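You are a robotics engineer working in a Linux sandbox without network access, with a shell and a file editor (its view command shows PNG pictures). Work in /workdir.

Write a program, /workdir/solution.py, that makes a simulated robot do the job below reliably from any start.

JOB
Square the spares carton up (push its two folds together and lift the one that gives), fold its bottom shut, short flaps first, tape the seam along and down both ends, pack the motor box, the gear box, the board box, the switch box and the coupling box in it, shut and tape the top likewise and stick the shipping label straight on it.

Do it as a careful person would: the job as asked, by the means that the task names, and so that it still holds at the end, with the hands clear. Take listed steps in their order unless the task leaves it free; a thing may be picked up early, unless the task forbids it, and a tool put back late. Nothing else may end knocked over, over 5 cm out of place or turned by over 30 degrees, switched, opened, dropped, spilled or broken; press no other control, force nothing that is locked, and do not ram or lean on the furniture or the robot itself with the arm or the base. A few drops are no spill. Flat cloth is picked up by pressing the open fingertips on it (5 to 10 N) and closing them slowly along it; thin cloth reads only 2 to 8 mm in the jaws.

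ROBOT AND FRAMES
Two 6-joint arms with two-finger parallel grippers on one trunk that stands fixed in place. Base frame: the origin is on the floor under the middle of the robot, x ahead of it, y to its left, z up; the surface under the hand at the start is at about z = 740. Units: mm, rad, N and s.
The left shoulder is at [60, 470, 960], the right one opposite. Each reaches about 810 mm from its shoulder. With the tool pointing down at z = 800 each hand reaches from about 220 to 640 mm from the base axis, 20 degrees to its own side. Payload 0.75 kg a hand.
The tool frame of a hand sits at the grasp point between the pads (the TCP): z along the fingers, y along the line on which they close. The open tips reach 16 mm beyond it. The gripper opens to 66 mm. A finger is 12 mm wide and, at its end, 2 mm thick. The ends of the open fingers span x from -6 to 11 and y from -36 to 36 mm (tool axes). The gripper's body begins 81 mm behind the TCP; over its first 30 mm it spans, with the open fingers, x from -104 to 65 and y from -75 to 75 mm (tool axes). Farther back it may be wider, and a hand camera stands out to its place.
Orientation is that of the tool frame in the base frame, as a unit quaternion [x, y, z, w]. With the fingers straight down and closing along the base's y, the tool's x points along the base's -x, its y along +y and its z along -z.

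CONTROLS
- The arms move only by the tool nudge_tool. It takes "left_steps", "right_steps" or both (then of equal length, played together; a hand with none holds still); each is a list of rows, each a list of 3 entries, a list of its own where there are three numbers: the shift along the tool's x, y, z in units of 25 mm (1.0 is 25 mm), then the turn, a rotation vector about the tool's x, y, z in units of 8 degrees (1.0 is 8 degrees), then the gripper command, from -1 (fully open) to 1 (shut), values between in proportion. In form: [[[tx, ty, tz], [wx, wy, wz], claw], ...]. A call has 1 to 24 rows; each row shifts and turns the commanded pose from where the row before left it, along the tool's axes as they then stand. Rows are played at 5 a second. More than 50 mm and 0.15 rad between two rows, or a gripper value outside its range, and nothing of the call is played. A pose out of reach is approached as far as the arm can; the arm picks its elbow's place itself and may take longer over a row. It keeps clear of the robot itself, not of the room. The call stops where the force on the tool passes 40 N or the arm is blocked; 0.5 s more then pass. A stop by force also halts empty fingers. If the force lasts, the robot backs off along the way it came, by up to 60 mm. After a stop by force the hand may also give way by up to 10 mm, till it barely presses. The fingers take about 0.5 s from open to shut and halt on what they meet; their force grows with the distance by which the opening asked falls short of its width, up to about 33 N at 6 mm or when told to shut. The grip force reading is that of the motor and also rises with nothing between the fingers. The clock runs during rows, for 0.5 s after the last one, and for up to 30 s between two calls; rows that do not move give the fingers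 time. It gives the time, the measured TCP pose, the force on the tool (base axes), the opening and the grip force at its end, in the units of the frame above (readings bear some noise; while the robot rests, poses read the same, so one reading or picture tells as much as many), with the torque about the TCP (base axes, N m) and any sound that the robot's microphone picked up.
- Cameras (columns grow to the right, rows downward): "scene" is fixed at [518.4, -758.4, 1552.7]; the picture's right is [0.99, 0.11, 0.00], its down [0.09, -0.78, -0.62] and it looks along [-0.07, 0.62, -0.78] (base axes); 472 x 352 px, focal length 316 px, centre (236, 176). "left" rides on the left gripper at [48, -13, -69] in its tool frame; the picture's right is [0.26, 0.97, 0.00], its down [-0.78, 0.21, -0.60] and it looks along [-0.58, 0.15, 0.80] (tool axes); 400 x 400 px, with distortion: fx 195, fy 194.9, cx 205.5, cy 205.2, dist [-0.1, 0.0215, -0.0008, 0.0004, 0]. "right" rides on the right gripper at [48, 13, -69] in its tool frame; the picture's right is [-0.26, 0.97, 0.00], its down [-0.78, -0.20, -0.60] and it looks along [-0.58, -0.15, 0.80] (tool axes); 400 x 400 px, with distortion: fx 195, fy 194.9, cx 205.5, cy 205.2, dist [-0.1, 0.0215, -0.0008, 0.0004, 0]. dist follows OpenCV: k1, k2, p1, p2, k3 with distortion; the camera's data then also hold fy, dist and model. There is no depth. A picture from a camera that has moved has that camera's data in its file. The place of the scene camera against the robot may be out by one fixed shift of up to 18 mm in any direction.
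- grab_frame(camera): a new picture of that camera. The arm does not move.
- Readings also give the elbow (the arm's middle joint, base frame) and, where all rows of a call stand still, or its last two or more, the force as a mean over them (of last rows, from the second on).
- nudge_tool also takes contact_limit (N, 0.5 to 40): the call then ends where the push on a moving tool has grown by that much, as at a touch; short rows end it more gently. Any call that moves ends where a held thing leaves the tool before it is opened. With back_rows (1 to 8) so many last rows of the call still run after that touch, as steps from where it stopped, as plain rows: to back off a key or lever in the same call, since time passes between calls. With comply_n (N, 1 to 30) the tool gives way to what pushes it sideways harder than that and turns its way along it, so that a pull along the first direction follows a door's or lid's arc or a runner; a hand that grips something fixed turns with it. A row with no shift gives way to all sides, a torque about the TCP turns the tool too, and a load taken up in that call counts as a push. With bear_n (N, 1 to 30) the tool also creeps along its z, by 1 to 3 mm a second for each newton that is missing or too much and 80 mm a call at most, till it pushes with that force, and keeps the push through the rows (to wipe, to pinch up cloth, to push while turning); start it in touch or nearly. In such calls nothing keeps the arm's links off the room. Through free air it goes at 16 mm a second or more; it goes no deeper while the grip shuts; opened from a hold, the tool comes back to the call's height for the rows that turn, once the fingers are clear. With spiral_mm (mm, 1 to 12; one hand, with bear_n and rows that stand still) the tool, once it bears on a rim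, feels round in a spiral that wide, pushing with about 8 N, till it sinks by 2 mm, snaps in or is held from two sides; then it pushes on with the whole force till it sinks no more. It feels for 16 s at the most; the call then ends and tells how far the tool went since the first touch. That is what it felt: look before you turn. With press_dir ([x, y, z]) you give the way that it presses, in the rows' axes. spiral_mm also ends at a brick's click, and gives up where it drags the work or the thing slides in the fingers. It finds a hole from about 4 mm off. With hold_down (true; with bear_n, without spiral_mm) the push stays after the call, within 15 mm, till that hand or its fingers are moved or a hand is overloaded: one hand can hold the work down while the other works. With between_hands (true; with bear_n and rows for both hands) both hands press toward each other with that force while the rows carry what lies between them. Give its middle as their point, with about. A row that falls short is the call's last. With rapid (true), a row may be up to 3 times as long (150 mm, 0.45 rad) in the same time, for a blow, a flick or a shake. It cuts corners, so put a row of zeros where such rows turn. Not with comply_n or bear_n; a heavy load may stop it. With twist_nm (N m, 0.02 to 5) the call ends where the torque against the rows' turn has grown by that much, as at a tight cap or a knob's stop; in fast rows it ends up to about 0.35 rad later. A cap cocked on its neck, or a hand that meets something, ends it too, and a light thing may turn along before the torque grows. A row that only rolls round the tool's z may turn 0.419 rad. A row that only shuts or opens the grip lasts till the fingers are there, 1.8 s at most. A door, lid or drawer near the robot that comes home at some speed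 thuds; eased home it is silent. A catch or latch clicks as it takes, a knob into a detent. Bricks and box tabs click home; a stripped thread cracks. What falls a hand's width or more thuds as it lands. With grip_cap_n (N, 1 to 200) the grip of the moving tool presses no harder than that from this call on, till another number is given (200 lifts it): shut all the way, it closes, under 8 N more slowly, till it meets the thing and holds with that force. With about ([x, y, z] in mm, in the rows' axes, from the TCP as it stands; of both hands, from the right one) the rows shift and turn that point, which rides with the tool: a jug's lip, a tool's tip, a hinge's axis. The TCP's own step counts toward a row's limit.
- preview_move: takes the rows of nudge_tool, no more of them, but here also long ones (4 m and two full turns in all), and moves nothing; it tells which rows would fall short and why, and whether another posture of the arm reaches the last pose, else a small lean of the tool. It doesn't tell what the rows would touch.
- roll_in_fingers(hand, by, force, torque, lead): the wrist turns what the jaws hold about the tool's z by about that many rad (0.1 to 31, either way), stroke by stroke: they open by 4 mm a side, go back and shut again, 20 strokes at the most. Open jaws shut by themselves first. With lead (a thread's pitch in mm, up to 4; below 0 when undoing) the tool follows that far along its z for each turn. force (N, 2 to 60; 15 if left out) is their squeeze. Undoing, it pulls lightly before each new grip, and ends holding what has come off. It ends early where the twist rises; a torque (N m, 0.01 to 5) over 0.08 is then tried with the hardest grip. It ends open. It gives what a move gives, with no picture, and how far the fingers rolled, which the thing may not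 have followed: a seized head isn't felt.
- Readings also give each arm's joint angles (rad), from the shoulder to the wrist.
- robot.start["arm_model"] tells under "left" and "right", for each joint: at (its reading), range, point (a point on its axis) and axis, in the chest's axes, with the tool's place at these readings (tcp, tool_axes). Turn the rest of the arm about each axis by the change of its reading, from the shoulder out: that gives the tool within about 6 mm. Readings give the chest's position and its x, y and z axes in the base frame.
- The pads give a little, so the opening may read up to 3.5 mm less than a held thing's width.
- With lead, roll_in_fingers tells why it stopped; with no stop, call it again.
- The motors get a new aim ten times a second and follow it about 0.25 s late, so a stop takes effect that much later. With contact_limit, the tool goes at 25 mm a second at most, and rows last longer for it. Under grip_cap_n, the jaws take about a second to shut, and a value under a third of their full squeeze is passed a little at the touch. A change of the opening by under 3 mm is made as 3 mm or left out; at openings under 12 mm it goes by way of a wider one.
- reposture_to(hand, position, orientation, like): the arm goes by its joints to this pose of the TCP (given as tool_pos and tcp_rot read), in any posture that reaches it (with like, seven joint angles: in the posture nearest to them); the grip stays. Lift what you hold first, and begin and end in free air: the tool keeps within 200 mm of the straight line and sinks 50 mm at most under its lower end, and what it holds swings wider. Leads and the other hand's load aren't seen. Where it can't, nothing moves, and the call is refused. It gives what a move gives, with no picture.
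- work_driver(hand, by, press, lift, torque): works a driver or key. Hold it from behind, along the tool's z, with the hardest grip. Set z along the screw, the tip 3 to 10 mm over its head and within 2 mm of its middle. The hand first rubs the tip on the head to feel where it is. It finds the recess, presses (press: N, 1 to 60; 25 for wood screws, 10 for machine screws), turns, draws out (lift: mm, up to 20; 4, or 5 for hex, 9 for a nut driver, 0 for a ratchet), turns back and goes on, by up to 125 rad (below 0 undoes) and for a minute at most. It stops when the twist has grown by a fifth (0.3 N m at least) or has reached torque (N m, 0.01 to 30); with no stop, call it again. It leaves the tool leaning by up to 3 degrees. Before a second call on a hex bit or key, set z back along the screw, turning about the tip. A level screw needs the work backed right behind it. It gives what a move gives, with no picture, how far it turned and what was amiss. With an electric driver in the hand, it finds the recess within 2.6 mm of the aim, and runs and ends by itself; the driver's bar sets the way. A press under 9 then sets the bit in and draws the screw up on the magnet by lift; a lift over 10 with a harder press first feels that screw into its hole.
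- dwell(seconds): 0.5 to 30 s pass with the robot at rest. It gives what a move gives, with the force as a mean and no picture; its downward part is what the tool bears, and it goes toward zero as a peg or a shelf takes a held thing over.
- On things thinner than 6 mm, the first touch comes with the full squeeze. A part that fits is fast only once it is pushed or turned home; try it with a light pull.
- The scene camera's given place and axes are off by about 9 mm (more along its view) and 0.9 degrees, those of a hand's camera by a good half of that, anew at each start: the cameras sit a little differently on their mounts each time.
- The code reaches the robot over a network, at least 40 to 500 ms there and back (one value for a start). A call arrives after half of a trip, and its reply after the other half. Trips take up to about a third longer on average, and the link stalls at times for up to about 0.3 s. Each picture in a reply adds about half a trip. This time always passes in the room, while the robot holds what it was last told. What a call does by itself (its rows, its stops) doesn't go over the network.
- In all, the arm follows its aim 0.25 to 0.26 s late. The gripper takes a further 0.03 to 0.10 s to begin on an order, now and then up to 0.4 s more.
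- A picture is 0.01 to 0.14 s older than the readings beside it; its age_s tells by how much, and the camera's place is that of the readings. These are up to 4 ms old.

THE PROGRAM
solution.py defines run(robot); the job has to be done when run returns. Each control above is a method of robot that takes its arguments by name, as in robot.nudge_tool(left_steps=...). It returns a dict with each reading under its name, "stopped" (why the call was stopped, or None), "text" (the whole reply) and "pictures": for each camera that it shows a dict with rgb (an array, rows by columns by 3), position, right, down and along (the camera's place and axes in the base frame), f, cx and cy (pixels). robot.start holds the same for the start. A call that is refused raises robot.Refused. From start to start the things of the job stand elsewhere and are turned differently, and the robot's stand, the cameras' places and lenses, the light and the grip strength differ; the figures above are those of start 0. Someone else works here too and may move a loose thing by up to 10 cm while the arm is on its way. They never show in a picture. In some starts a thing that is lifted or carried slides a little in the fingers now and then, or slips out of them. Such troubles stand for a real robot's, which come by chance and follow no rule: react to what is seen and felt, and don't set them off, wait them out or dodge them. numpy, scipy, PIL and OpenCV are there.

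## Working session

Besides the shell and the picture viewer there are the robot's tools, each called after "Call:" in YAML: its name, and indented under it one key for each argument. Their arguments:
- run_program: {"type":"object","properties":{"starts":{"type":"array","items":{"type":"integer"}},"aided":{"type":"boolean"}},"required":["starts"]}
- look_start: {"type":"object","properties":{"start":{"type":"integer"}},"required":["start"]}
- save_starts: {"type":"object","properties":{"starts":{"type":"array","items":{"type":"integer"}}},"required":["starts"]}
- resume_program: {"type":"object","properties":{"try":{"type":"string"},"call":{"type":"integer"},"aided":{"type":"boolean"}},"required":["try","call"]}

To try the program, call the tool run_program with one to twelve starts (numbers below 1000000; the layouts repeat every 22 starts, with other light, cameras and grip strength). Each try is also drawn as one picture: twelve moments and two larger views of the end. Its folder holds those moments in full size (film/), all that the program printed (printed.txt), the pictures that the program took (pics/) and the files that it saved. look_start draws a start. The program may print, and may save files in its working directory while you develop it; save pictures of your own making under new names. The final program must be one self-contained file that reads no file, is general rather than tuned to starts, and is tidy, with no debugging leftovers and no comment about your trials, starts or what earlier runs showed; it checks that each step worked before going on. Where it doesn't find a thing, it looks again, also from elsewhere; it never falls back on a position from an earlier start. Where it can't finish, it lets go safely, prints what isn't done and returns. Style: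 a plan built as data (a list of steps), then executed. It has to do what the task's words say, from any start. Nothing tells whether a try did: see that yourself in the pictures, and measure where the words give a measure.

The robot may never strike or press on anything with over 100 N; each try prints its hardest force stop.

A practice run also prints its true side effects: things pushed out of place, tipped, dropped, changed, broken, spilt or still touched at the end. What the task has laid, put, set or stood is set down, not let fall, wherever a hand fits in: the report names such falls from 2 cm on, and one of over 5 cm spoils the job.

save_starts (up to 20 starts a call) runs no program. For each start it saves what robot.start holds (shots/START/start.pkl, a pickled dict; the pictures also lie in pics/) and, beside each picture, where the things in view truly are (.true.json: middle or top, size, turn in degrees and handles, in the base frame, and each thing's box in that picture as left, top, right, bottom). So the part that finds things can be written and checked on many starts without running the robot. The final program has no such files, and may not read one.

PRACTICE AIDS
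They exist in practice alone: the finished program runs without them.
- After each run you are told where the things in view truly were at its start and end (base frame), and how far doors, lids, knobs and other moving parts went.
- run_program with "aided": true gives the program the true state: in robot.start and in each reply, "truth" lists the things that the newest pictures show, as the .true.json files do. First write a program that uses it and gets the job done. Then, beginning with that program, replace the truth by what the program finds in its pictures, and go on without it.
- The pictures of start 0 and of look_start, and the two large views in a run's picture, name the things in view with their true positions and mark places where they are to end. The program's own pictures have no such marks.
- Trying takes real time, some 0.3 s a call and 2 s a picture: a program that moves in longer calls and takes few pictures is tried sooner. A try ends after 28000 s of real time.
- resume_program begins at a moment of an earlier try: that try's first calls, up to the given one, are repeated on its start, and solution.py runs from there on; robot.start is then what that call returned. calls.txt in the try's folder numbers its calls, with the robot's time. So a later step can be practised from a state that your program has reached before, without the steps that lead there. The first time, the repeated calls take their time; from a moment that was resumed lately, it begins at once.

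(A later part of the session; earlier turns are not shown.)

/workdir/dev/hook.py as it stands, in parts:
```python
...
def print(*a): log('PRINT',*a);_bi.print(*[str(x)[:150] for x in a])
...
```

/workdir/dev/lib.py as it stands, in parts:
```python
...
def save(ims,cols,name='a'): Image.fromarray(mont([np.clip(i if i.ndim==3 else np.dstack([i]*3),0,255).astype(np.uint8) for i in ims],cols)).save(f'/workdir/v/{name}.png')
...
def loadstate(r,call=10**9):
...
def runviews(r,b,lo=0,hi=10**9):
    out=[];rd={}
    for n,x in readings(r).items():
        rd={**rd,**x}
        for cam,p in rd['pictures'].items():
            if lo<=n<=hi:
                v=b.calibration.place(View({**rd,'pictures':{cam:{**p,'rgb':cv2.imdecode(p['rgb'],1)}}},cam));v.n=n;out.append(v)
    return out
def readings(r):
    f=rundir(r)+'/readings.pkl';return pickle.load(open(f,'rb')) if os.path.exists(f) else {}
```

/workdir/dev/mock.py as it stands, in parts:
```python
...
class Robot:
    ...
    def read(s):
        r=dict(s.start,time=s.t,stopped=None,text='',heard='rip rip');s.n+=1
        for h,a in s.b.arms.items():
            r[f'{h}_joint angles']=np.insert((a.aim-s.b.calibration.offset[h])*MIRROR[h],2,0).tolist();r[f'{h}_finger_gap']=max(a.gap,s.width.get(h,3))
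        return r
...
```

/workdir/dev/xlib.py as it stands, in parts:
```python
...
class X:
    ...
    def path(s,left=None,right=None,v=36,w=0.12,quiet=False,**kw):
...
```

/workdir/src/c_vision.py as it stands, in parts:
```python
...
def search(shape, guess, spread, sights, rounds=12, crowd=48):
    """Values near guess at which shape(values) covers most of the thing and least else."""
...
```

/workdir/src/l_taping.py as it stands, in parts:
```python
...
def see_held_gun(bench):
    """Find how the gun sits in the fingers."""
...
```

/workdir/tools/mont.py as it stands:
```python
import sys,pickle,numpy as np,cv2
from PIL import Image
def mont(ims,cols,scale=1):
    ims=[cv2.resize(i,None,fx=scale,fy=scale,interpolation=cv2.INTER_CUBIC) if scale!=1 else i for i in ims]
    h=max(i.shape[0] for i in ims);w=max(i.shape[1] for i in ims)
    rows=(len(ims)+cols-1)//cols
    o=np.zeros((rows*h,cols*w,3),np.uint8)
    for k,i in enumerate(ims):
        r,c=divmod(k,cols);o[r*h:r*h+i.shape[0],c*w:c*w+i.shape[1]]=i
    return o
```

View /workdir/v/a.png

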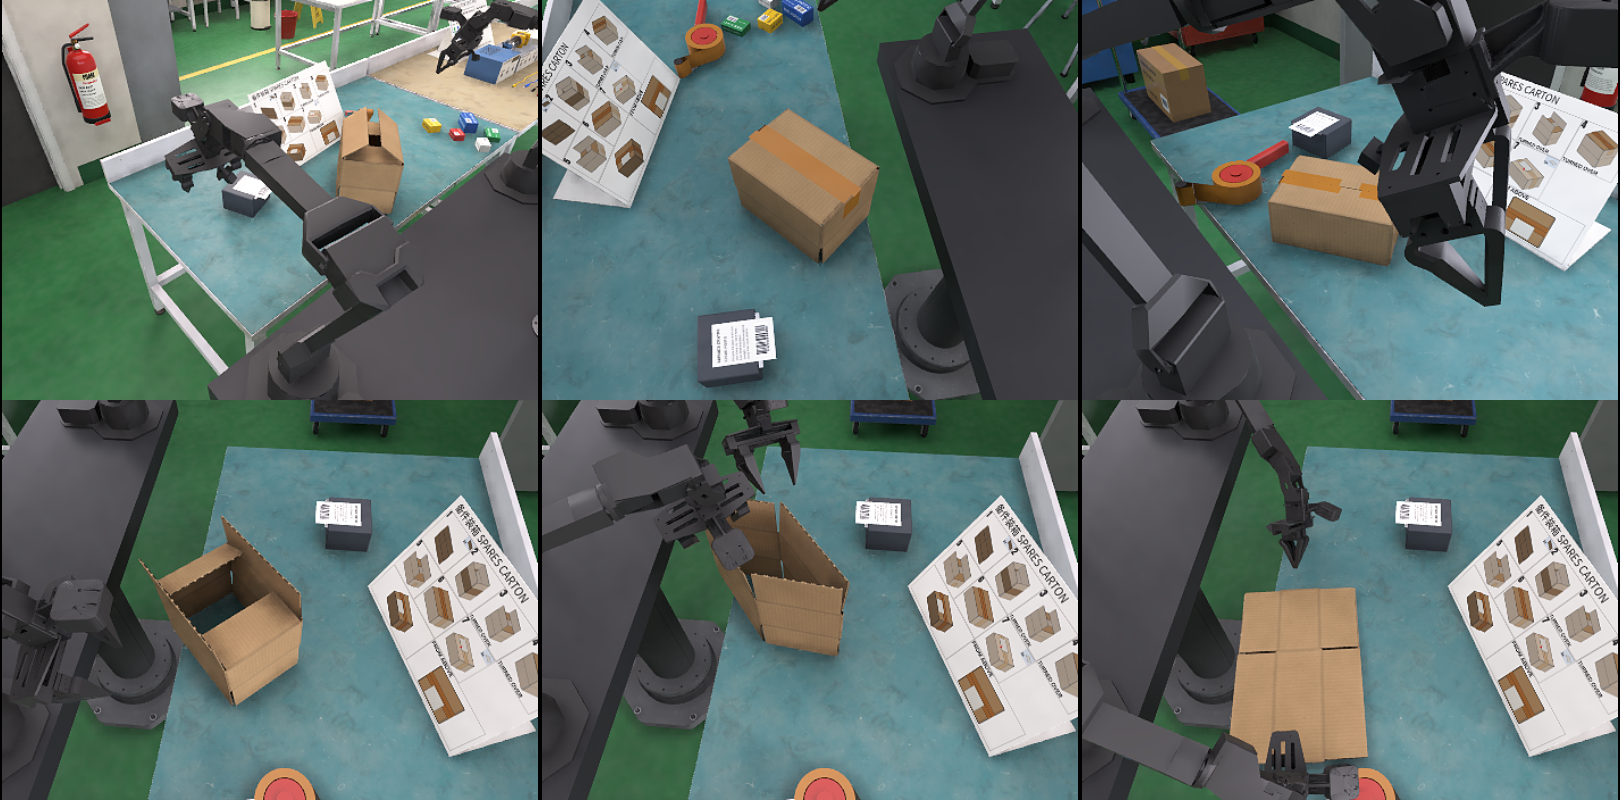

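```bash
cd /workdir && cat > /tmp/s.py <<'E'
exec(open('/workdir/dev/lib.py').read())
import re
for d in sorted(glob.glob('/workdir/runs/1[01]*_start*')):
    if not os.path.exists(d+'/log.txt') or d.split('/')[-1]<'108': continue
    L=open(d+'/log.txt').read().split('\n')
    for i,l in enumerate(L):
        if l.startswith('== put the tape gun back'):
            n=int(re.search(r'call (\d+)',l)[1]);slip=any('left the tool' in x for x in L[i:i+3])
            R=readings(os.path.basename(d))
            k=next((k for k in range(n+1,n+6) if k in R and 'right' in R[k]['pictures']),None)
            if not k: continue
            b=loadstate(os.path.basename(d),n);v=runviews(os.path.basename(d),b,k,k)[0];rd={}
            for j in range(n-5,k+1): rd.update(R.get(j,{}))
            b.reading=rd;b.look=lambda c:v
            try: see_held_gun(b)
            except Failed: pass
            print('SLIP' if slip else '    ',os.path.basename(d)[:3]+d[-2:],np.round(b.gun_grip).astype(int),rd['right_finger_gap'],round(rd['right_grasp_force']),end=' |' if not slip else ' <<<|')
E
sed -i 's/^def readings(r):/import functools\n@functools.lru_cache(2)\ndef readings(r):/' dev/lib.py; timeout 100 python /tmp/s.py | sed 's/   */ /g' | fold -w 220
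```

```text
 10827 [-53 -1 -5 54 2] 22.0 22 | 10827 [-51 -2 -6 52 4] 22.7 22 | 10829 [-56 -3 -2 52 2] 22.0 28 | 10829 [-55 -3 -4 50 2] 22.0 29 | 10831 [-58 -2 -4 51 1] 22.1 23 | 10833 [-54 -1 -5 50 1] 21.8 33 | 10835 [-50 -1 -9 54 5
] 22.8 21 | 10835 [-50 0 -9 54 5] 22.6 21 | 10836 [-54 -1 -5 51 1] 21.9 26 | 10836 [-54 -2 -5 48 2] 22.2 26 | 10837 [-53 -1 -2 43 1] 21.8 32 | 10837 [-66 -2 -3 50 1] 21.8 33 | 10839 [-56 -1 0 38 0] 21.6 33 | 10839 [-55 -
1 -1 35 2] 22.1 33 | 10846 [-58 -2 -1 53 1] 22.0 22 | 10846 [-56 -3 0 55 4] 22.9 22 | 10925 [-49 0 -2 36 2] 22.0 32 | 10925 [-46 -1 -1 41 2] 22.0 33 | 10926 [-50 -1 -3 39 2] 21.9 31 | 10926 [-55 -1 -3 40 1] 21.8 31 | 109
28 [-58 -2 -8 48 1] 21.8 33 | 10928 [-52 -2 -5 45 1] 22.1 33 | 10932 [-52 -2 -7 53 2] 22.0 23 | 10933 [-54 -2 -3 51 1] 21.8 33 | 10940 [-51 -1 -3 52 2] 22.0 26 | 10940 [-57 0 -5 52 1] 22.0 26 | 10941 [-48 -1 -7 51 3] 22.
1 33 | 10941 [-49 -1 -4 46 3] 22.1 33 | 10944 [-52 -1 -6 51 0] 21.6 28 | 11042 [-54 -1 -4 53 1] 21.6 33 |SLIP 11042 [-51 -1 -2 57 3] 22.1 33 <<<| 11043 [-53 -1 -1 41 1] 21.9 33 |SLIP 11043 [-63 -1 -2 42 2] 22.1 33 <<<| 1
1048 [-55 -2 -1 53 2] 22.2 21 |SLIP 11048 [-56 -3 0 54 3] 22.6 22 <<<| 11050 [-53 -1 -5 50 1] 22.0 33 | 11051 [-53 -2 -2 47 2] 22.1 25 | 11051 [-57 -3 -2 51 1] 22.1 26 | 11052 [-54 -2 -2 53 1] 22.0 33 | 11052 [-52 -2 0 5
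2 1] 21.8 33 | 11053 [-58 -1 -3 52 2] 21.8 26 | 11054 [-56 -1 -10 52 3] 22.3 28 | 11456 [-52 -2 -12 49 1] 22.1 32 | 11457 [-54 -1 -10 44 1] 22.0 33 | 11457 [-50 -1 -9 41 2] 22.1 33 | 11458 [-48 2 -17 45 9] 23.8 22 | 1145
9 [-50 -1 -13 48 5] 22.9 21 | 11459 [-53 1 -7 39 8] 23.9 21 | 11462 [-62 0 -11 53 3] 22.4 31 | 11462 [-59 -2 -1 51 1] 21.8 31 | 11463 [-49 -1 -16 50 2] 21.8 33 | 11463 [-49 -1 -9 45 1] 21.8 33 | 11465 [-55 -1 -5 47 1] 22
.0 33 | 11465 [-55 -1 -5 48 0] 21.8 33 | 11466 [-60 -1 -10 47 1] 21.8 33 | 11466 [-56 0 -9 38 3] 22.1 33 | 11467 [-56 -2 -8 49 0] 21.7 32 | 11467 [-52 -2 -9 44 2] 22.0 32 | 11568 [-48 0 -13 53 1] 22.0 33 | 11568 [-49 0 -
6 50 2] 22.0 33 | 11569 [-55 -1 -7 48 1] 22.0 32 | 11570 [-47 0 -16 51 0] 22.0 33 | 11570 [-52 -1 -8 47 -1] 22.0 33 | 11571 [-48 0 -13 52 2] 22.0 28 | 11571 [-50 0 -16 50 3] 22.0 27 | 11572 [-53 -1 -9 44 2] 22.1 28 | 115
72 [-53 1 -9 36 7] 23.0 28 | 11573 [-46 0 -10 43 2] 22.1 30 | 11573 [-52 0 -8 40 2] 22.4 29 | 11574 [-51 -1 -9 50 3] 22.4 26 | 11574 [-51 -1 -9 46 4] 22.6 26 | 11575 [-50 0 -13 54 1] 21.8 33 | 11575 [-54 -1 -9 48 1] 22.1
 33 | 11576 [-53 -1 -13 44 2] 22.1 33 | 11576 [-51 -1 -13 45 1] 21.8 34 | 11577 [-51 -1 -12 47 4] 22.7 20 | 11577 [-57 2 -8 33 10] 24.5 21 | 11578 [-54 -1 -8 46 0] 21.8 31 | 11578 [-53 -2 -7 44 1] 22.2 31 | 11579 [-53 -1
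 -7 40 0] 21.7 33 | 11579 [-50 -1 -9 44 2] 22.0 34 |
```

```bash
cd /workdir && python - <<'E'
import sys,glob,numpy as np,cv2
from PIL import Image
sys.path.insert(0,'/workdir/tools')
from mont import mont
ims=[]
for n in '423_scene 425_left 428_right 512_scene 832_scene 834_left 837_right 912_scene 914_left 917_right'.split():
    im=np.array(Image.open(f'/workdir/runs/117_start85/pics/{n}.png').convert('RGB'));im=cv2.resize(im[:,60:412] if 'scene' in n else im,(320,320));cv2.putText(im,n,(3,14),0,.5,(255,255,0),1);ims.append(im)
Image.fromarray(mont(ims,5)).save('/workdir/v/b.png')
E
```

```text
(no output)
```

View /workdir/v/b.png

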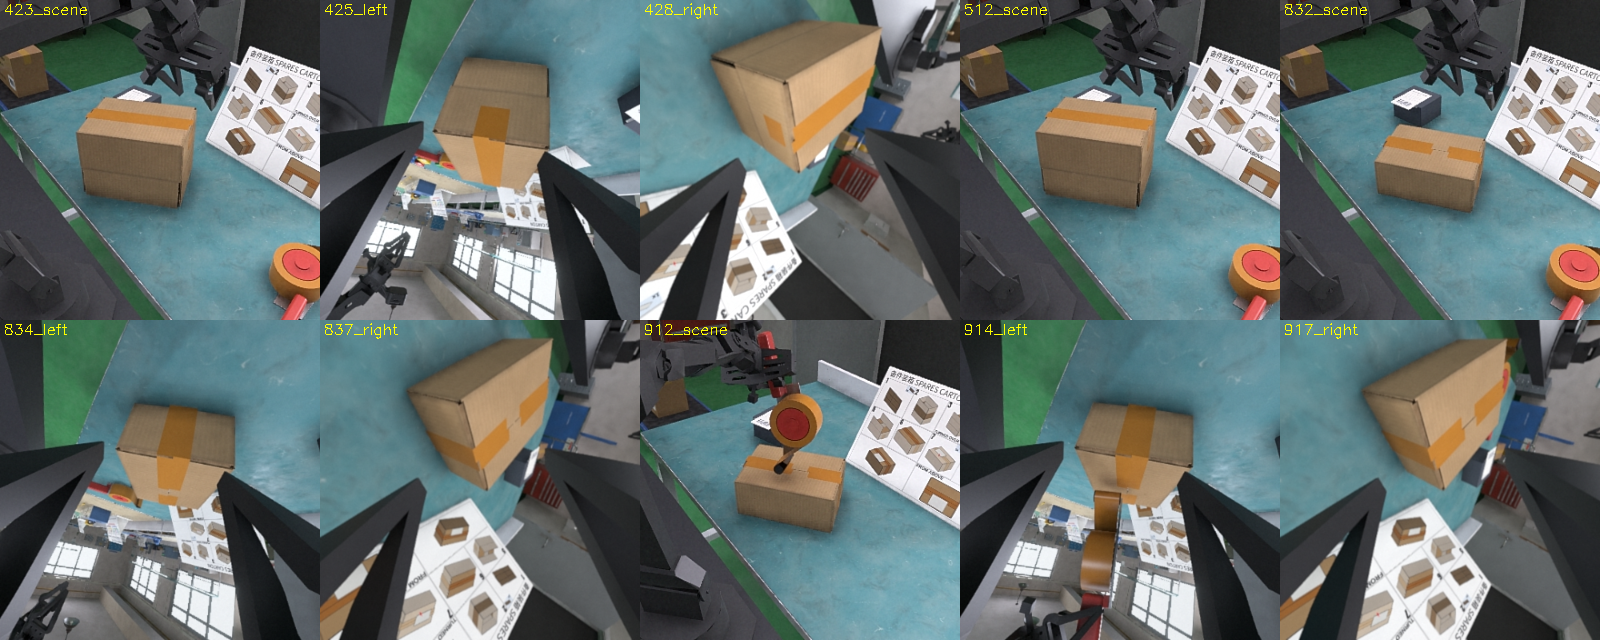

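```bash
cd /workdir; cat src/l_taping.py
```

```text
# ------------------------------------------------------------ steps: taping

GUN_MASS, GUN_HANDLE_WIDTH, GUN_GAP = 0.33, 22.0, 54.0
GUN_TAKEN, GUN_CARRIED = vec(-47, 0, -9, 35, 0), vec(-49, 0, -9.5, 50, 0)
HOVER = 14.0


@dataclass
class Stretch:
    """A part of the tape's way: the stations in the air before it, and those on the card.

    A station is the roller's middle along the seam and above it, and the gun's slope.
    The roller may be off the card's plane by leeway; the tape is heard to rip as it sticks.
    """
    approach: list
    stations: list
    normal: tuple = (0, 0, 1)
    force: float = 6.0
    leeway: float = 4.0
    rips: int = 2


FAR_END = Stretch([(-170, 62, 70), (-160, -10, 84)], [(-136, -46, 86), (-136, -4, 86)],
                  (-1, 0, 0), 6.0, 14)
SEAM = [Stretch([(-150, 30, 80)], [(-112, 12, 76), (-50, 12, 76)]),
        Stretch([], [(-56, 12, 76), (10, 12, 74)]),
        Stretch([], [(4, 12, 74), (70, 12, 72)]),
        Stretch([], [(64, 12, 72), (116, 12, 70)])]
NEAR_END = Stretch([(150, 22, 44), (154, -6, 24)], [(136, -16, 20), (136, -46, 20)],
                   (1, 0, 0), 4.5, 10)
CUT = [(152, 10, 36), (110, 70, 52), (50, 80, 58)]
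STRETCHES = [FAR_END, *SEAM, NEAR_END]
TAPING = [station for part in STRETCHES for station in part.approach + part.stations] + CUT


def tool_on_gun(grip):
    """The tool's pose in the gun's frame; grip is its place on the handle, its lean and its skew."""
    lean, skew = grip[3:]
    axes = yawed(skew) @ axes_zy(vec(sin(lean), 0, -cos(lean)), vec(0, -1, 0))
    return grip[:3] + vec(0, HANDLE[0, 1], 0), axes


def gun_way(carton, grip, stations, shift=(0, 0, 0), steeper=0, swing=0):
    """Waypoints that lead the gun's roller through the stations, shifted along the carton's axes."""
    (left, front, _), way = yawed(carton.yaw + swing).T, []
    for along, above, slope in np.reshape(stations, (-1, 3)) + (0, 0, steeper):
        axes = np.column_stack([-left * cos(slope) - UP * sin(slope),
                                UP * cos(slope) - left * sin(slope), front])
        pose = carton.at(*vec(along, 0, above) + shift) - axes @ ROLLER, axes
        way.append(compose(pose, tool_on_gun(grip)) + (SHUT,))
    return way


def hold_gun(arm, grip):
    origin, axes = invert(tool_on_gun(grip))
    balls = np.column_stack([origin + GUN_BALLS[:, :3] @ axes.T, GUN_BALLS[:, 3]])
    arm.hold(balls, GUN_MASS, origin + axes @ ROLL, origin + axes @ ROLLER)


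def edge_hold(carton):
    """The left hand's waypoints to hold the carton down beside the gun's way.

    The packed carton's own weight helps, so a light touch does for it.
    """
    toward = heading(carton.yaw + 150, 32)
    axes = axes_zx(toward, cross(toward, UP))
    point = touching(carton.at(84, -68, 0), UP, axes, SHUT)
    return [shifted(point, UP * 35), pushing(point, -UP * (4 if carton.shut_below else 7))]


def on_lying_gun(place, grip, gap, rise):
    """Waypoints from above the lying gun down to a grip on it."""
    point = compose(gun_lying(*place), tool_on_gun(grip)) + (gap,)
    return [shifted(point, UP * rise), point]


def see_lying_gun(bench):
    """Find the gun anew with the right hand's camera; gives by how much it is off."""
    before, views = bench.gun, [bench.look('right')]
    bench.put_gun(before)
    match = locate(lambda v: gun_red_parts(gun_lying(*v)), before, (6, 6, 3),
                   [Sight.of(views[0], 'red')])
    place = match.values if match.good(0.6, 40) else None
    for height, reach in (260, 200), (380, 900):
        if place is None:
            views += [bench.peek(vec(*before[:2], TABLE), height, 'right'), bench.look('scene')]
            place = find_gun(views, cells_near(bench.things['gun'], reach))
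    if place is None:
        raise Failed('the tape gun is not to be seen')
    place[2] = before[2] + (place[2] - before[2] + 180) % 360 - 180
    bench.put_gun(place)
    return norm((place - before) * (1, 1, 2)) + 100 * (len(views) > 1)


def see_held_gun(bench):
    """Find how the gun sits in the fingers."""
    if abs(bench.gap('right') + 1 - GUN_HANDLE_WIDTH) > 5:
        raise Slipped('the tape gun is gone from the fingers')
    view, tool = bench.look('right'), bench.pose('right')
    view.hidden = view.border
    for spread in vec(4, 2, 3, 4, 2), vec(15, 3, 6, 10, 3):
        match = locate(lambda grip: gun_red_parts(compose(tool, invert(tool_on_gun(grip)))),
                       bench.gun_grip, spread, [Sight.of(view, 'red')])
        if match.good(0.45, 90):
            bench.gun_grip = match.values
            break
    hold_gun(bench.arms['right'], bench.gun_grip)


def take_gun(bench):
    """Grip the handle from the side; the gun then droops till its handle rests against the hand."""
    if bench.arms['right'].mass:
        return
    if not bench.things['gun']:
        see_lying_gun(bench)
    last_seen = bench.gun
    for _ in range(3):
        bench.enter('right', on_lying_gun(bench.gun, GUN_TAKEN, GUN_GAP, 90), UPRIGHT)
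        if see_lying_gun(bench) < 25:
            break
    if norm((bench.gun - last_seen) * (1, 1, 2)) > 30:
        bench.gun_home = bench.gun_home + bench.gun - last_seen
    bench.move('right', on_lying_gun(bench.gun, GUN_TAKEN, GUN_GAP, 40), 10)
    bench.settle('right')
    bench.grip('right', SHUT)
    if abs(bench.gap('right') + 1 - GUN_HANDLE_WIDTH) > 4.5:
        raise Failed('the fingers did not close on the gun\'s handle')
    bench.gun_grip, bench.gun_aside, bench.things['gun'] = GUN_CARRIED, 0.0, []
    bench.move('right', [pushing(on_lying_gun(bench.gun, GUN_TAKEN, SHUT, 40)[0], UP * 3)], 5)
    hold_gun(bench.arms['right'], GUN_CARRIED)
    bench.move('right', on_lying_gun(bench.gun, GUN_CARRIED, SHUT, 110)[:1], 10, 0.06)
    see_held_gun(bench)
    if norm(bench.gun_grip[:3] - GUN_CARRIED[:3]) > 12:
        lay_gun_down(bench)
        raise Failed('the gun sat badly in the fingers')


def reachable_gun_way(bench, stations, shift=(0, 0, 0)):
    """The gun's way through the stations, steeper and swung round where the arm is too short."""
    for steeper, swing in (0, 0), (3, 0), (6, 1), (9, 2), (9, 4), (12, 6), (15, 8):
        way = gun_way(bench.carton, bench.gun_grip, stations, shift, steeper, swing)
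        if not way or bench.path_through('right', way, UPRIGHT)[1] > 4:
            break
    return way


def roll_tape(bench, stretch):
    """Press the roller on and roll it along; where no tape is heard, try beside that line.

    A roller that seems too deep is on the card all the same if the gun pries the fingers apart.
    """
    carton, normal, before = bench.carton, vec(*stretch.normal), bench.heard.count('rip')

    def lead(stations, aside, height, stride, force=0.0):
        way = reachable_gun_way(bench, stations, vec(0, bench.gun_aside + aside, 0) + normal * height)
        bench.move('right', [pushing(point, carton.axes @ normal * -force) for point in way],
                   stride, 0.06)

    height, first, last = 0.0, stretch.stations[:1], stretch.stations[-1:]
    lead(stretch.approach, 0, 0, 14)
    for aside in (0, -9, 9, -18, 18):
        see_held_gun(bench)
        lead(first, aside, height + HOVER, 14)
        bench.settle('right')
        unloaded = bench.gap('right')
        for _ in range(4):
            lead(first, aside, height, 4, stretch.force)
            error = bench.lag('right') @ carton.axes @ normal
            pried = bench.gap('right') > unloaded + 0.35
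            if abs(error) < stretch.leeway or (error < 0 and pried):
                break
            height += error
            if abs(height) > 28:
                raise Failed('the roller does not meet the carton where it should')
        lead(stretch.stations[1:], aside, height, 4, stretch.force)
        caught = bench.lag('right')[2] > 15
        lead(last, aside, height + HOVER, 6)
        if not caught and bench.heard.count('rip') - before >= stretch.rips:
            bench.gun_aside += aside
            return
    raise Failed('the tape does not stick')


def bring_gun(bench):
    take_gun(bench)
    bench.enter('right', reachable_gun_way(bench, FAR_END.approach), UPRIGHT)


def tape_seam(bench):
    """Once the tape holds the flaps, the left hand moves out of the gun's way."""
    roll_tape(bench, SEAM[0])
    bench.shift('left', UP * 25, 8)
    way = edge_hold(bench.carton)
    bench.move('left', way[:1], 20, 0.1)
    bench.move('left', way[1:], 8)
    for stretch in SEAM[1:]:
        roll_tape(bench, stretch)


def tape_near_end(bench):
    roll_tape(bench, NEAR_END)
    cut_tape(bench)


def cut_tape(bench):
    bench.move('right', reachable_gun_way(bench, CUT), 12, 0.06)
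    bench.shift('left', UP * 40, 10)


def lay_gun_down(bench):
    """The gun lands on its nose and settles flat as the hand comes down."""
    arm = bench.arms['right']
    see_held_gun(bench)
    landing = vec(*bench.gun_grip[:3], GUN_TAKEN[3], bench.gun_grip[4])
    above, down = on_lying_gun(bench.gun_home, landing, SHUT, 70)
    bench.enter('right', on_lying_gun(bench.gun_home, bench.gun_grip, SHUT, 100)[:1] + [above, down],
                UPRIGHT)
    bench.move('right', [above], 10, 0.06)
    bench.settle('right')
    bench.move('right', [pushing(down, -UP * 4)], 5)
    arm.hold(NOTHING)
    bench.move('right', [down], 4)
    bench.grip('right', GUN_GAP)
    bench.put_gun(bench.gun_home)
    bench.move('right', on_lying_gun(bench.gun, GUN_TAKEN, GUN_GAP, 90)[:1], 15)
    see_lying_gun(bench)


def return_gun(bench):
    """Lay the gun down where it was found; if it has ended up off that place, take it once more."""
    bench.rest('left')
    for _ in range(3):
        (lay_gun_down if bench.arms['right'].mass else see_lying_gun)(bench)
        off = bench.gun - bench.gun_home
        if norm(off[:2]) < 36 and cos(off[2]) > cos(22):
            return
        take_gun(bench)
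    raise Failed('the tape gun does not stay in its place')


def tape_shown(view, carton, stretch):
    """At each station: 1 if the seam is orange or gleams, -1 if it is like the card, 0 if hidden."""
    normal, shown = vec(*stretch.normal), []
    if (view.pose[0] - carton.at(*vec(LENGTH / 2, 0, 0) * normal)) @ carton.axes @ normal < 40:
        return np.zeros(3)
    for along, above, _ in np.linspace(*stretch.stations, 3):
        point = vec(along, 0, above) - 12 * normal
        point = np.clip(point, (-124, 0, -40), (124, 0, -10)) if normal[0] else point * (0.95, 0, 0)
        pixels = view.project(np.array([carton.at(*point + (0, aside, 0))
                                        for aside in (-8, 8, -52, 52)]))
        orange, gleam = (view.sample(image, pixels) @ (0.5, 0.5, -0.5, -0.5)
                         for image in (view.red - view.blue, np.log(view.light)))
        in_sight = not view.sample(view.hidden, pixels, 1).any()
        shown.append(in_sight * (1 if max(orange, gleam, orange + gleam) > 0.11 else -1))
    return vec(*shown)


def bare_stretches(bench):
    """Look at the carton from beyond either end; gives the stretches where tape is missing."""
    carton, views, votes = bench.carton, [bench.look('scene')], []

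    def nudge(values):
        return replace(carton, centre=carton.centre + values[:3], axes=yawed(carton.yaw + values[3]))

    for hand, sign in zip(HANDS, (1, -1)):
        end = carton.at(sign * LENGTH / 2, 0, 0)
        toward = unit(sign * carton.axes[:, 0] + unit((SHOULDER[hand] - end) * (1, 1, 0)))
        views.append(bench.peek(end, 130, hand, toward, 200))
        bench.rest(hand)
    for view in views:
        match = locate(lambda v: corners(nudge(v).blocks()), np.zeros(4), (7, 7, 5, 2),
                       [bench.sight_of(view, 'carton', 'brown')])
        votes.append([tape_shown(bench.calibration.place(view), nudge(match.values), stretch)
                      for stretch in STRETCHES])
    bare = (np.max(votes, axis=0) < 1) & (np.min(votes, axis=0) < 0)
    return list(itertools.compress(STRETCHES, bare.any(1)))


def mend_tape(bench):
    """Where a part of the tape is missing, a second strip is run over the first."""
    see_standing(bench)
    bare = bare_stretches(bench)
    if bare:
        way = edge_hold(bench.carton)
        bench.enter('left', way)
        bench.move('left', way[1:], 8)
        bring_gun(bench)
        for stretch in STRETCHES:
            roll_tape(bench, replace(stretch, rips=int(stretch in bare)))
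        cut_tape(bench)
        return_gun(bench)
        raise Failed('a second strip of tape was needed')
```

```bash
cd /workdir; cat src/z_plan.py; cat src/k_closing.py
```

```text
# ---------------------------------------------------------------- the plan

def back_off(bench, hands=HANDS):
    """Let go of the carton and take the hands out of the way; a hand with a load stays."""
    for hand in hands:
        arm = bench.arms[hand]
        try:
            if len(arm.held) and bench.gap(hand) > 5:
                continue
            arm.hold(NOTHING)
            if bench.room(hand, arm.aim, OPEN) < 25:
                retreat(bench, hand)
            bench.rest(hand)
        except Failed as trouble:
            print(f'the {hand} hand could not back off: {trouble}')


def give_up(bench, steps):
    """Put the tape gun back if it is in the hand, and say what is left undone."""
    try:
        if bench.arms['right'].mass:
            inward = unit(SHOULDER['right'] - bench.pose('right')[0])
            bench.shift('right', UP * 70 + inward * 30, 10)
            lay_gun_down(bench)
    except Failed as trouble:
        print(f'the tape gun could not be put back: {trouble}')
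    back_off(bench)
    print('not done:', '; '.join(dict.fromkeys(step.purpose for step in steps)))


@dataclass
class Step:
    """A part of the job; after a try that fails, the given hands back off."""
    purpose: str
    action: callable
    arguments: tuple = ()
    tries: int = 3
    hands: tuple = HANDS


def shutting(face):
    """The steps that fold the flaps of the upturned face shut, short ones first, and tape them."""
    return [
        Step(f'fold the {face} shut', fold_right_flap),
        Step(f'fold the {face} shut', fold_left_flap, tries=1),
        Step(f'fold the {face} shut', fold_back_flap, tries=1),
        Step(f'fold the {face} shut', fold_front_flap, tries=1),
        Step('take the tape gun', bring_gun, hands=('right',)),
        Step(f'tape the {face}', roll_tape, (FAR_END,), tries=1),
        Step(f'tape the {face}', tape_seam, tries=1),
        Step(f'tape the {face}', tape_near_end, tries=1),
        Step('put the tape gun back', return_gun),
        Step(f'check the tape on the {face}', mend_tape),
    ]


PLAN = [
    Step('calibrate the arms and cameras', calibrate),
    Step('find the things on the table', survey),
    Step('clear the boxes off the work place', park_boxes, tries=12),
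    Step('choose a site for the open tube', choose_site, (False,)),
    Step('square the carton and stand it up', erect_carton, tries=6),
    Step('spread the long flaps', flare_long_flaps),
    *shutting('bottom'),
    Step('choose a site for packing', choose_site, (True,)),
    Step('turn the carton over', turn_carton_over),
    Step('spread the long flaps', flare_long_flaps),
    *[Step(f'pack the {name}', pack_box, (name,), tries=6) for name in BOXES],
    *shutting('top'),
    Step('lay the label on', lay_label),
    Step('press the label down', press_label, tries=2),
]


def perform(bench, step):
    for _ in range(step.tries):
        try:
            step.action(bench, *step.arguments)
            return True
        except Failed as trouble:
            print(f'trouble in "{step.purpose}": {trouble}')
            back_off(bench, step.hands)
    return False


def run(robot):
    bench = Bench(robot)
    for index, step in enumerate(PLAN):
        if not perform(bench, step):
            give_up(bench, PLAN[index:])
            return
    print('done')


# -------------------------------------------------- steps: folding the flaps

FLARE = -8.0


def see_standing(bench, free_hands=HANDS, doubt=(8, 8, 4), views=(), loose=None):
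    """Find the standing carton anew; gives by how much it is off where it was thought to be.

    An open tube may be skewed; loose names a flap whose angle is not known.
    """
    before = bench.carton
    skews = not before.shut_below and max(before.upper[2:]) <= 0 and not loose

    def make(values):
        carton = replace(before, centre=vec(*values[:2], before.centre[2]), axes=yawed(values[2]),
                         opening=values[3] if skews else 90.0)
        return carton.folded(**{loose: values[3]}) if loose else carton

    angle, spread = (25, 20) if loose else (before.opening, 12 if skews else 0.1)
    bench.see_carton(make, (*before.centre[:2], before.yaw, angle), (*doubt, spread), free_hands, views)
    return np.abs(corners(bench.carton.blocks()) - corners(before.blocks())).max()


def flared(carton, angle=FLARE):
    return carton.folded(front=angle, back=angle)


def front_flap_grip(carton, gap=SHUT):
    return carton.pinch('front', carton.upper[2], -30, -20, gap)


def flaring_ways(carton, site):
    """Each hand's waypoints to pinch a long flap, lift the carton onto the site and bend the flap."""
    placed = Carton.standing(*site, shut_below=carton.shut_below).opened(carton.opening)
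    stages = [replace(tube, centre=tube.centre + UP * 9) for tube in (carton, placed)]
    stages += [flared(placed, angle) for angle in (0, -13, -26, FLARE)]
    return {hand: [drawn_back(grip(carton), 70, OPEN), grip(carton, OPEN)] + list(map(grip, stages))
            for hand, grip in zip(HANDS, (back_flap_grip, front_flap_grip))}


def right_flap_way(carton):
    """The right hand pinches its short flap, squares the tube by it and folds the flap half way.

    An open tube is worked well past square first, so that its creases give and it stays square.
    """
    def grip(opening, angle=0, gap=SHUT):
        return carton.opened(opening).pinch('right', angle, -50, 35, gap, 80)

    square = 90 if carton.shut_below else 91
    openings = [] if carton.shut_below else [*np.linspace(carton.opening, 132, 7)[1:], 118, 104, square]
    first = grip(carton.opening, 0, OPEN)
    return ([drawn_back(first, 60, OPEN), first] + [grip(opening) for opening in openings]
            + [pushing(grip(square, angle), -UP * force)
               for angle, force in ((0, 7), (10, 9), (24, 9), (39, 9), (54, 7))])


def right_stroke_way(carton):
    """The outer fingertip strokes the flap down.

    In the open tube it creases the flap so far that it stays down, and comes out again.
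    Over the contents it goes on to hold the flap.
    """
    stations = [(58, -61, 35, 53, 12, 69), (70, -62, 35, 46, 22, 70), (84, -60, 35, 34, 32, 68)]
    if carton.shut_below:
        stations += [(94, -48, 30, 14, 34, 66), (96, -25, 20, -12, 28, 62), (95, -5, 12, -35, 12, 50)]
    else:
        stations += [(angle, -58, 36, tilt, 34, radius) for angle, tilt, radius in (
            (100, 20, 64), (120, 12, 56), (138, 11, 50), (110, 11, 52), (80, 11, 58))]
    return [carton.stroke('right', *station) for station in stations]


def right_flap_hold(carton):
    """The right hand's waypoints to keep its flap down from outside, clear of the back flap."""
    point = carton.stroke('right', 95, 36, 0, -46, SHUT, 34)
    return [shifted(point[:3], UP * 45), point, pushing(point, -UP * 7)]


def bracing_way(carton):
    """The right hand astride the front flap's end, one fingertip on its flap, one on the wall."""
    axes = carton.pinch('front', -20, 0, -57)[1]
    inner = -np.sign(axes[:, 1] @ carton.axes[:, 1])
    wide, narrow = (carton.press('right', 98, 51, 32, axes, gap, inner * gap / 2) for gap in (60, 37))
    return [shifted(wide[:3], carton.axes @ vec(-40, 10, 75)), shifted(wide[:3], UP * 25),
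            pushing(wide, -UP * 6), pushing(narrow, -UP * 6)]


def straddle(carton, short, roll=0.0, gap=OPEN):
    """The left hand astride the back flap's end, its inner fingertip on the left flap."""
    axes = carton.pinch('back', roll, 0, 50 - roll / 10)[1]
    inner = np.sign(axes[:, 1] @ carton.axes[:, 1])
    radius = np.interp(short, (15, 75, 104), (73, 55, 36))
    along = np.interp(short, (12, 36, 90), (-48, -31, -33))
    return carton.press('left', short, along, radius, axes, gap, inner * gap / 2)


def left_flap_way(carton):
    way = [straddle(carton, short) for short in (-18, 0, 12, 24, 36, 50, 64)]
    return [shifted(way[0], carton.axes @ vec(15, 0, 60))] + way


def back_flap_way(carton):
    """The outer finger folds the back flap, while the inner one keeps the left flap under it.

    At the end it slides to and fro along the flap, so that friction cannot keep it off its place.
    """
    def harder(point, forward, down):
        return pushing(point, point[3] + carton.axes @ vec(0, forward, -down))

    way = [straddle(carton, 76), straddle(carton, 88)]
    way += [harder(straddle(carton, 100, roll, gap), forward, down)
            for roll, gap, forward, down in ((0, 66, 1, 2), (25, 62, 3, 3), (45, 52, 6, 5),
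                                             (49, 39, 8, 6), (49, 29, 8, 5))]
    return way + [harder(carton.stroke('back', angle, along, 45, tilt, gap, radius), forward, down)
                  for angle, along, tilt, gap, radius, forward, down in (
                      (69, 86, 36, 30, 42, 6, 3), (71, 86, 20, 50, 42, 5, 2),
                      (80, 84, 4, 62, 44, 3.5, 1.5), (90, 80, -6, 54, 48, 2.5, 1),
                      (90, 52, -10, 12, 48, 0, 1), (90, 88, -10, 12, 48, 0, 1),
                      (90, 66, -10, 12, 50, 0, 1))]


def back_flap_hold(carton):
    return pushing(carton.stroke('back', 90, 70, 45, -12, SHUT, 51), -UP * 13)


def wall_hook(carton, slide=1):
    """The left hand's inner finger goes on holding the back flap; the outer one hooks the wall."""
    return [pushing(carton.stroke('back', 90, 70 + along * slide, 45, tilt, gap, radius, -1), -UP * 13)
            for along, tilt, gap, radius in ((0, 14, SHUT, 52), (-10, 14, 14, 52), (16, 14, OPEN, 48),
                                             (-14, 12, OPEN, 47), (0, -18, OPEN, 47), (-2, -20, 56, 48))]


def front_flap_way(carton):
    """The right hand's fingertip folds the front flap; at the end it feels that the flap is there."""
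    axes = carton.pinch('front', -30, 0, -25)[1]
    way = [carton.press('front', angle, np.interp(angle, (45, 90), (36, 18)),
                        np.interp(angle, (30, 90), (74, 60)), axes)
           for angle in (-30, -12, 0, 15, 30, 45, 60, 75, 90)]
    return [shifted(way[0], UP * 70)] + way + [pushing(way[-1], -UP * 11)]


def seam_hold(carton, tilt=0, force=15):
    """The left hand's waypoint with a fingertip on either long flap."""
    return pushing(carton.stroke('back', 90, 70, 50, tilt, 60, 56), -UP * force)


def left_closing_way(carton):
    """All that the left hand does, without leaving the carton, till the seam is taped."""
    hold, square = back_flap_grip(carton, OPEN), carton.opened(90)
    return ([drawn_back(hold, 70, OPEN), hold] + left_flap_way(square) + back_flap_way(square)
            + wall_hook(square) + [seam_hold(square, -12), seam_hold(square)] + edge_hold(square))


def right_closing_way(carton):
    square = carton.opened(90)
    return right_flap_way(carton) + right_stroke_way(square) + right_flap_hold(square)


def flare_long_flaps(bench):
    """Bend the long flaps outward, so that the short ones pass freely between them."""
    see_standing(bench)
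    ways = flaring_ways(bench.carton, bench.site)
    bench.make_way('left', ways['left'])
    for hand, way in ways.items():
        bench.enter(hand, way)
    if see_standing(bench, ()) > 20:
        raise Failed('the carton has been moved')
    ways = flaring_ways(bench.carton, bench.site)
    for hand, way in ways.items():
        pinch_flap(bench, hand, way[1])
    bench.together({hand: way[2:] for hand, way in ways.items()}, 7, 0.06)
    bench.put_carton(flared(Carton.standing(*bench.site, shut_below=bench.carton.shut_below))
                     .opened(bench.carton.opening))
    for hand in HANDS[::-1]:
        let_go(bench, hand, OPEN, 80)
    see_standing(bench)
    square = bench.carton.opened(90)
    if norm((vec(*square.centre[:2], square.yaw) - bench.site) * (1, 1, 3)) > 26:
        raise Failed('the carton does not stand on its site')


def fold_right_flap(bench):
    """The left hand holds the carton by its back flap while the right one folds the right flap."""
    see_standing(bench)
    bench.make_way('left', left_closing_way(bench.carton))
    bench.enter('left', left_closing_way(bench.carton))
    bench.enter('right', right_closing_way(bench.carton))
    if see_standing(bench, ()) > 20:
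        raise Failed('the carton has been moved')
    hold, way = back_flap_grip(bench.carton, OPEN), right_flap_way(bench.carton)
    pinch_flap(bench, 'left', hold)
    bench.move('left', [pushing(back_flap_grip(bench.carton), -UP * 6)], 8)
    pinch_flap(bench, 'right', way[1])
    bench.move('right', way[2:-4], 12, 0.07)
    bench.move('right', way[-4:], 7, 0.07)
    bench.put_carton(bench.carton.opened(90).folded(right=90))
    bench.move('right', right_stroke_way(bench.carton), 7, 0.07)
    if bench.carton.shut_below:
        bench.move('right', right_flap_hold(bench.carton)[1:], 10)
    else:
        bench.shift('right', UP * 90, 20)
        grip = front_flap_grip(bench.carton, OPEN)
        bench.enter('right', [drawn_back(grip, 60, OPEN), grip])
        pinch_flap(bench, 'right', grip)
        bench.move('right', [pushing(front_flap_grip(bench.carton), -UP * 8)], 8)


def let_go(bench, hand, gap, distance):
    here = bench.arms[hand].pose
    bench.move(hand, [drawn_back(here, 0, gap)] * 2 + [drawn_back(here, distance, gap)], 20)


def retreat(bench, hand):
    """Let go of the card and draw the hand back from where it really is."""
    here, gap = bench.pose(hand), bench.gap(hand)
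    gap = np.clip(max(bench.arms[hand].gap, gap + 16), 30, OPEN) * (gap > 1)
    bench.move(hand, [drawn_back(here, 0, gap)] * 2 + [shifted(drawn_back(here, 70, gap), UP * 30)], 15)


def keep_down(bench, hold, *sides):
    """Feel that the left hand bears on these flaps; if they got away, press them down anew."""
    for _ in range(3):
        if abs(bench.lag('left')[2]) < 8:
            return
        retreat(bench, 'left')
        bench.put_carton(bench.carton.folded(**dict.fromkeys(sides, 55)))
        see_standing(bench, (), (15, 15, 8))
        bench.put_carton(bench.carton.folded(**dict.fromkeys(sides, 90)))
        bench.move('left', [shifted(hold(bench.carton)[:3], UP * 80)], 20)
        bench.move('left', [hold(bench.carton)], 6)
    raise Failed('the flaps do not stay shut')


def fold_left_flap(bench):
    let_go(bench, 'left', 44, 75)
    see_standing(bench, ())
    way = left_flap_way(bench.carton)
    bench.move('left', way[:2], 25)
    bench.move('left', way[2:], 7)
    bench.put_carton(bench.carton.opened(90).folded(left=90))


def fold_back_flap(bench):
    carton = bench.carton
    if not carton.shut_below:
        let_go(bench, 'right', OPEN, 60)
        way = bracing_way(carton)
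        bench.enter('right', way)
        bench.move('right', way[1:], 12)
    bench.move('left', back_flap_way(carton) + [back_flap_hold(carton)], 7, 0.06)
    bench.put_carton(carton.folded(back=90))
    if carton.shut_below:
        bench.shift('right', carton.axes @ vec(-25, 0, 30), 10)
        bench.shift('right', carton.axes @ vec(-15, 0, 80), 25)
    else:
        bench.move('right', bracing_way(carton)[-2::-1], 15)
    keep_down(bench, back_flap_hold, 'back')
    see_standing(bench, ())


def push_front_flap(bench):
    """The left hand pulls against the right one's push, the harder the more the carton yields."""
    way, hook, front = front_flap_way(bench.carton), wall_hook(bench.carton), bench.carton.axes[:, 1]
    bench.move('left', hook, 8, 0.07)
    bench.enter('right', way)
    bench.move('right', way[1:2], 20)
    pull, hooked = 6.0, bench.lag('left')
    try:
        for point, share in zip(way[2:], (0.2, 0.5, 0.95, 1, 0.85, 0.55, 0.25, 0.1, 0.1)):
            bench.together({'left': [pushing(hook[-1], hook[-1][3] + front * pull * share)],
                            'right': [point]}, 8)
            pull = np.clip(pull + 0.15 * (hooked - bench.lag('left')) @ front, 4, 10)
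        folded = norm(bench.lag('right') * (0.6, 0.6, 1)) < 12 and abs(bench.lag('left')[2]) < 9
    except Failed as trouble:
        print(f'trouble with the front flap: {trouble}')
        folded = False
    bench.move('left', wall_hook(bench.carton, 0)[::-1] + [back_flap_hold(bench.carton)], 8, 0.07)
    return folded


def fold_front_flap(bench):
    for _ in range(4):
        if push_front_flap(bench):
            break
        retreat(bench, 'right')
        bench.shift('right', UP * 60, 20)
        bench.put_carton(bench.carton.folded(front=25))
        keep_down(bench, back_flap_hold, 'back')
        see_standing(bench, ('right',), (15, 15, 8), loose='front')
        bench.move('left', [back_flap_hold(bench.carton)], 6)
    else:
        raise Failed('the front flap does not fold')
    bench.put_carton(bench.carton.folded(front=90))
    bench.move('right', front_flap_way(bench.carton)[-2:-1], 8)
    bench.move('left', [seam_hold(bench.carton, -12, 10), seam_hold(bench.carton)], 7, 0.06)
    bench.shift('right', UP * 20, 8)
    bench.shift('right', UP * 70)
    keep_down(bench, seam_hold, 'back', 'front')
    see_standing(bench, ())
```

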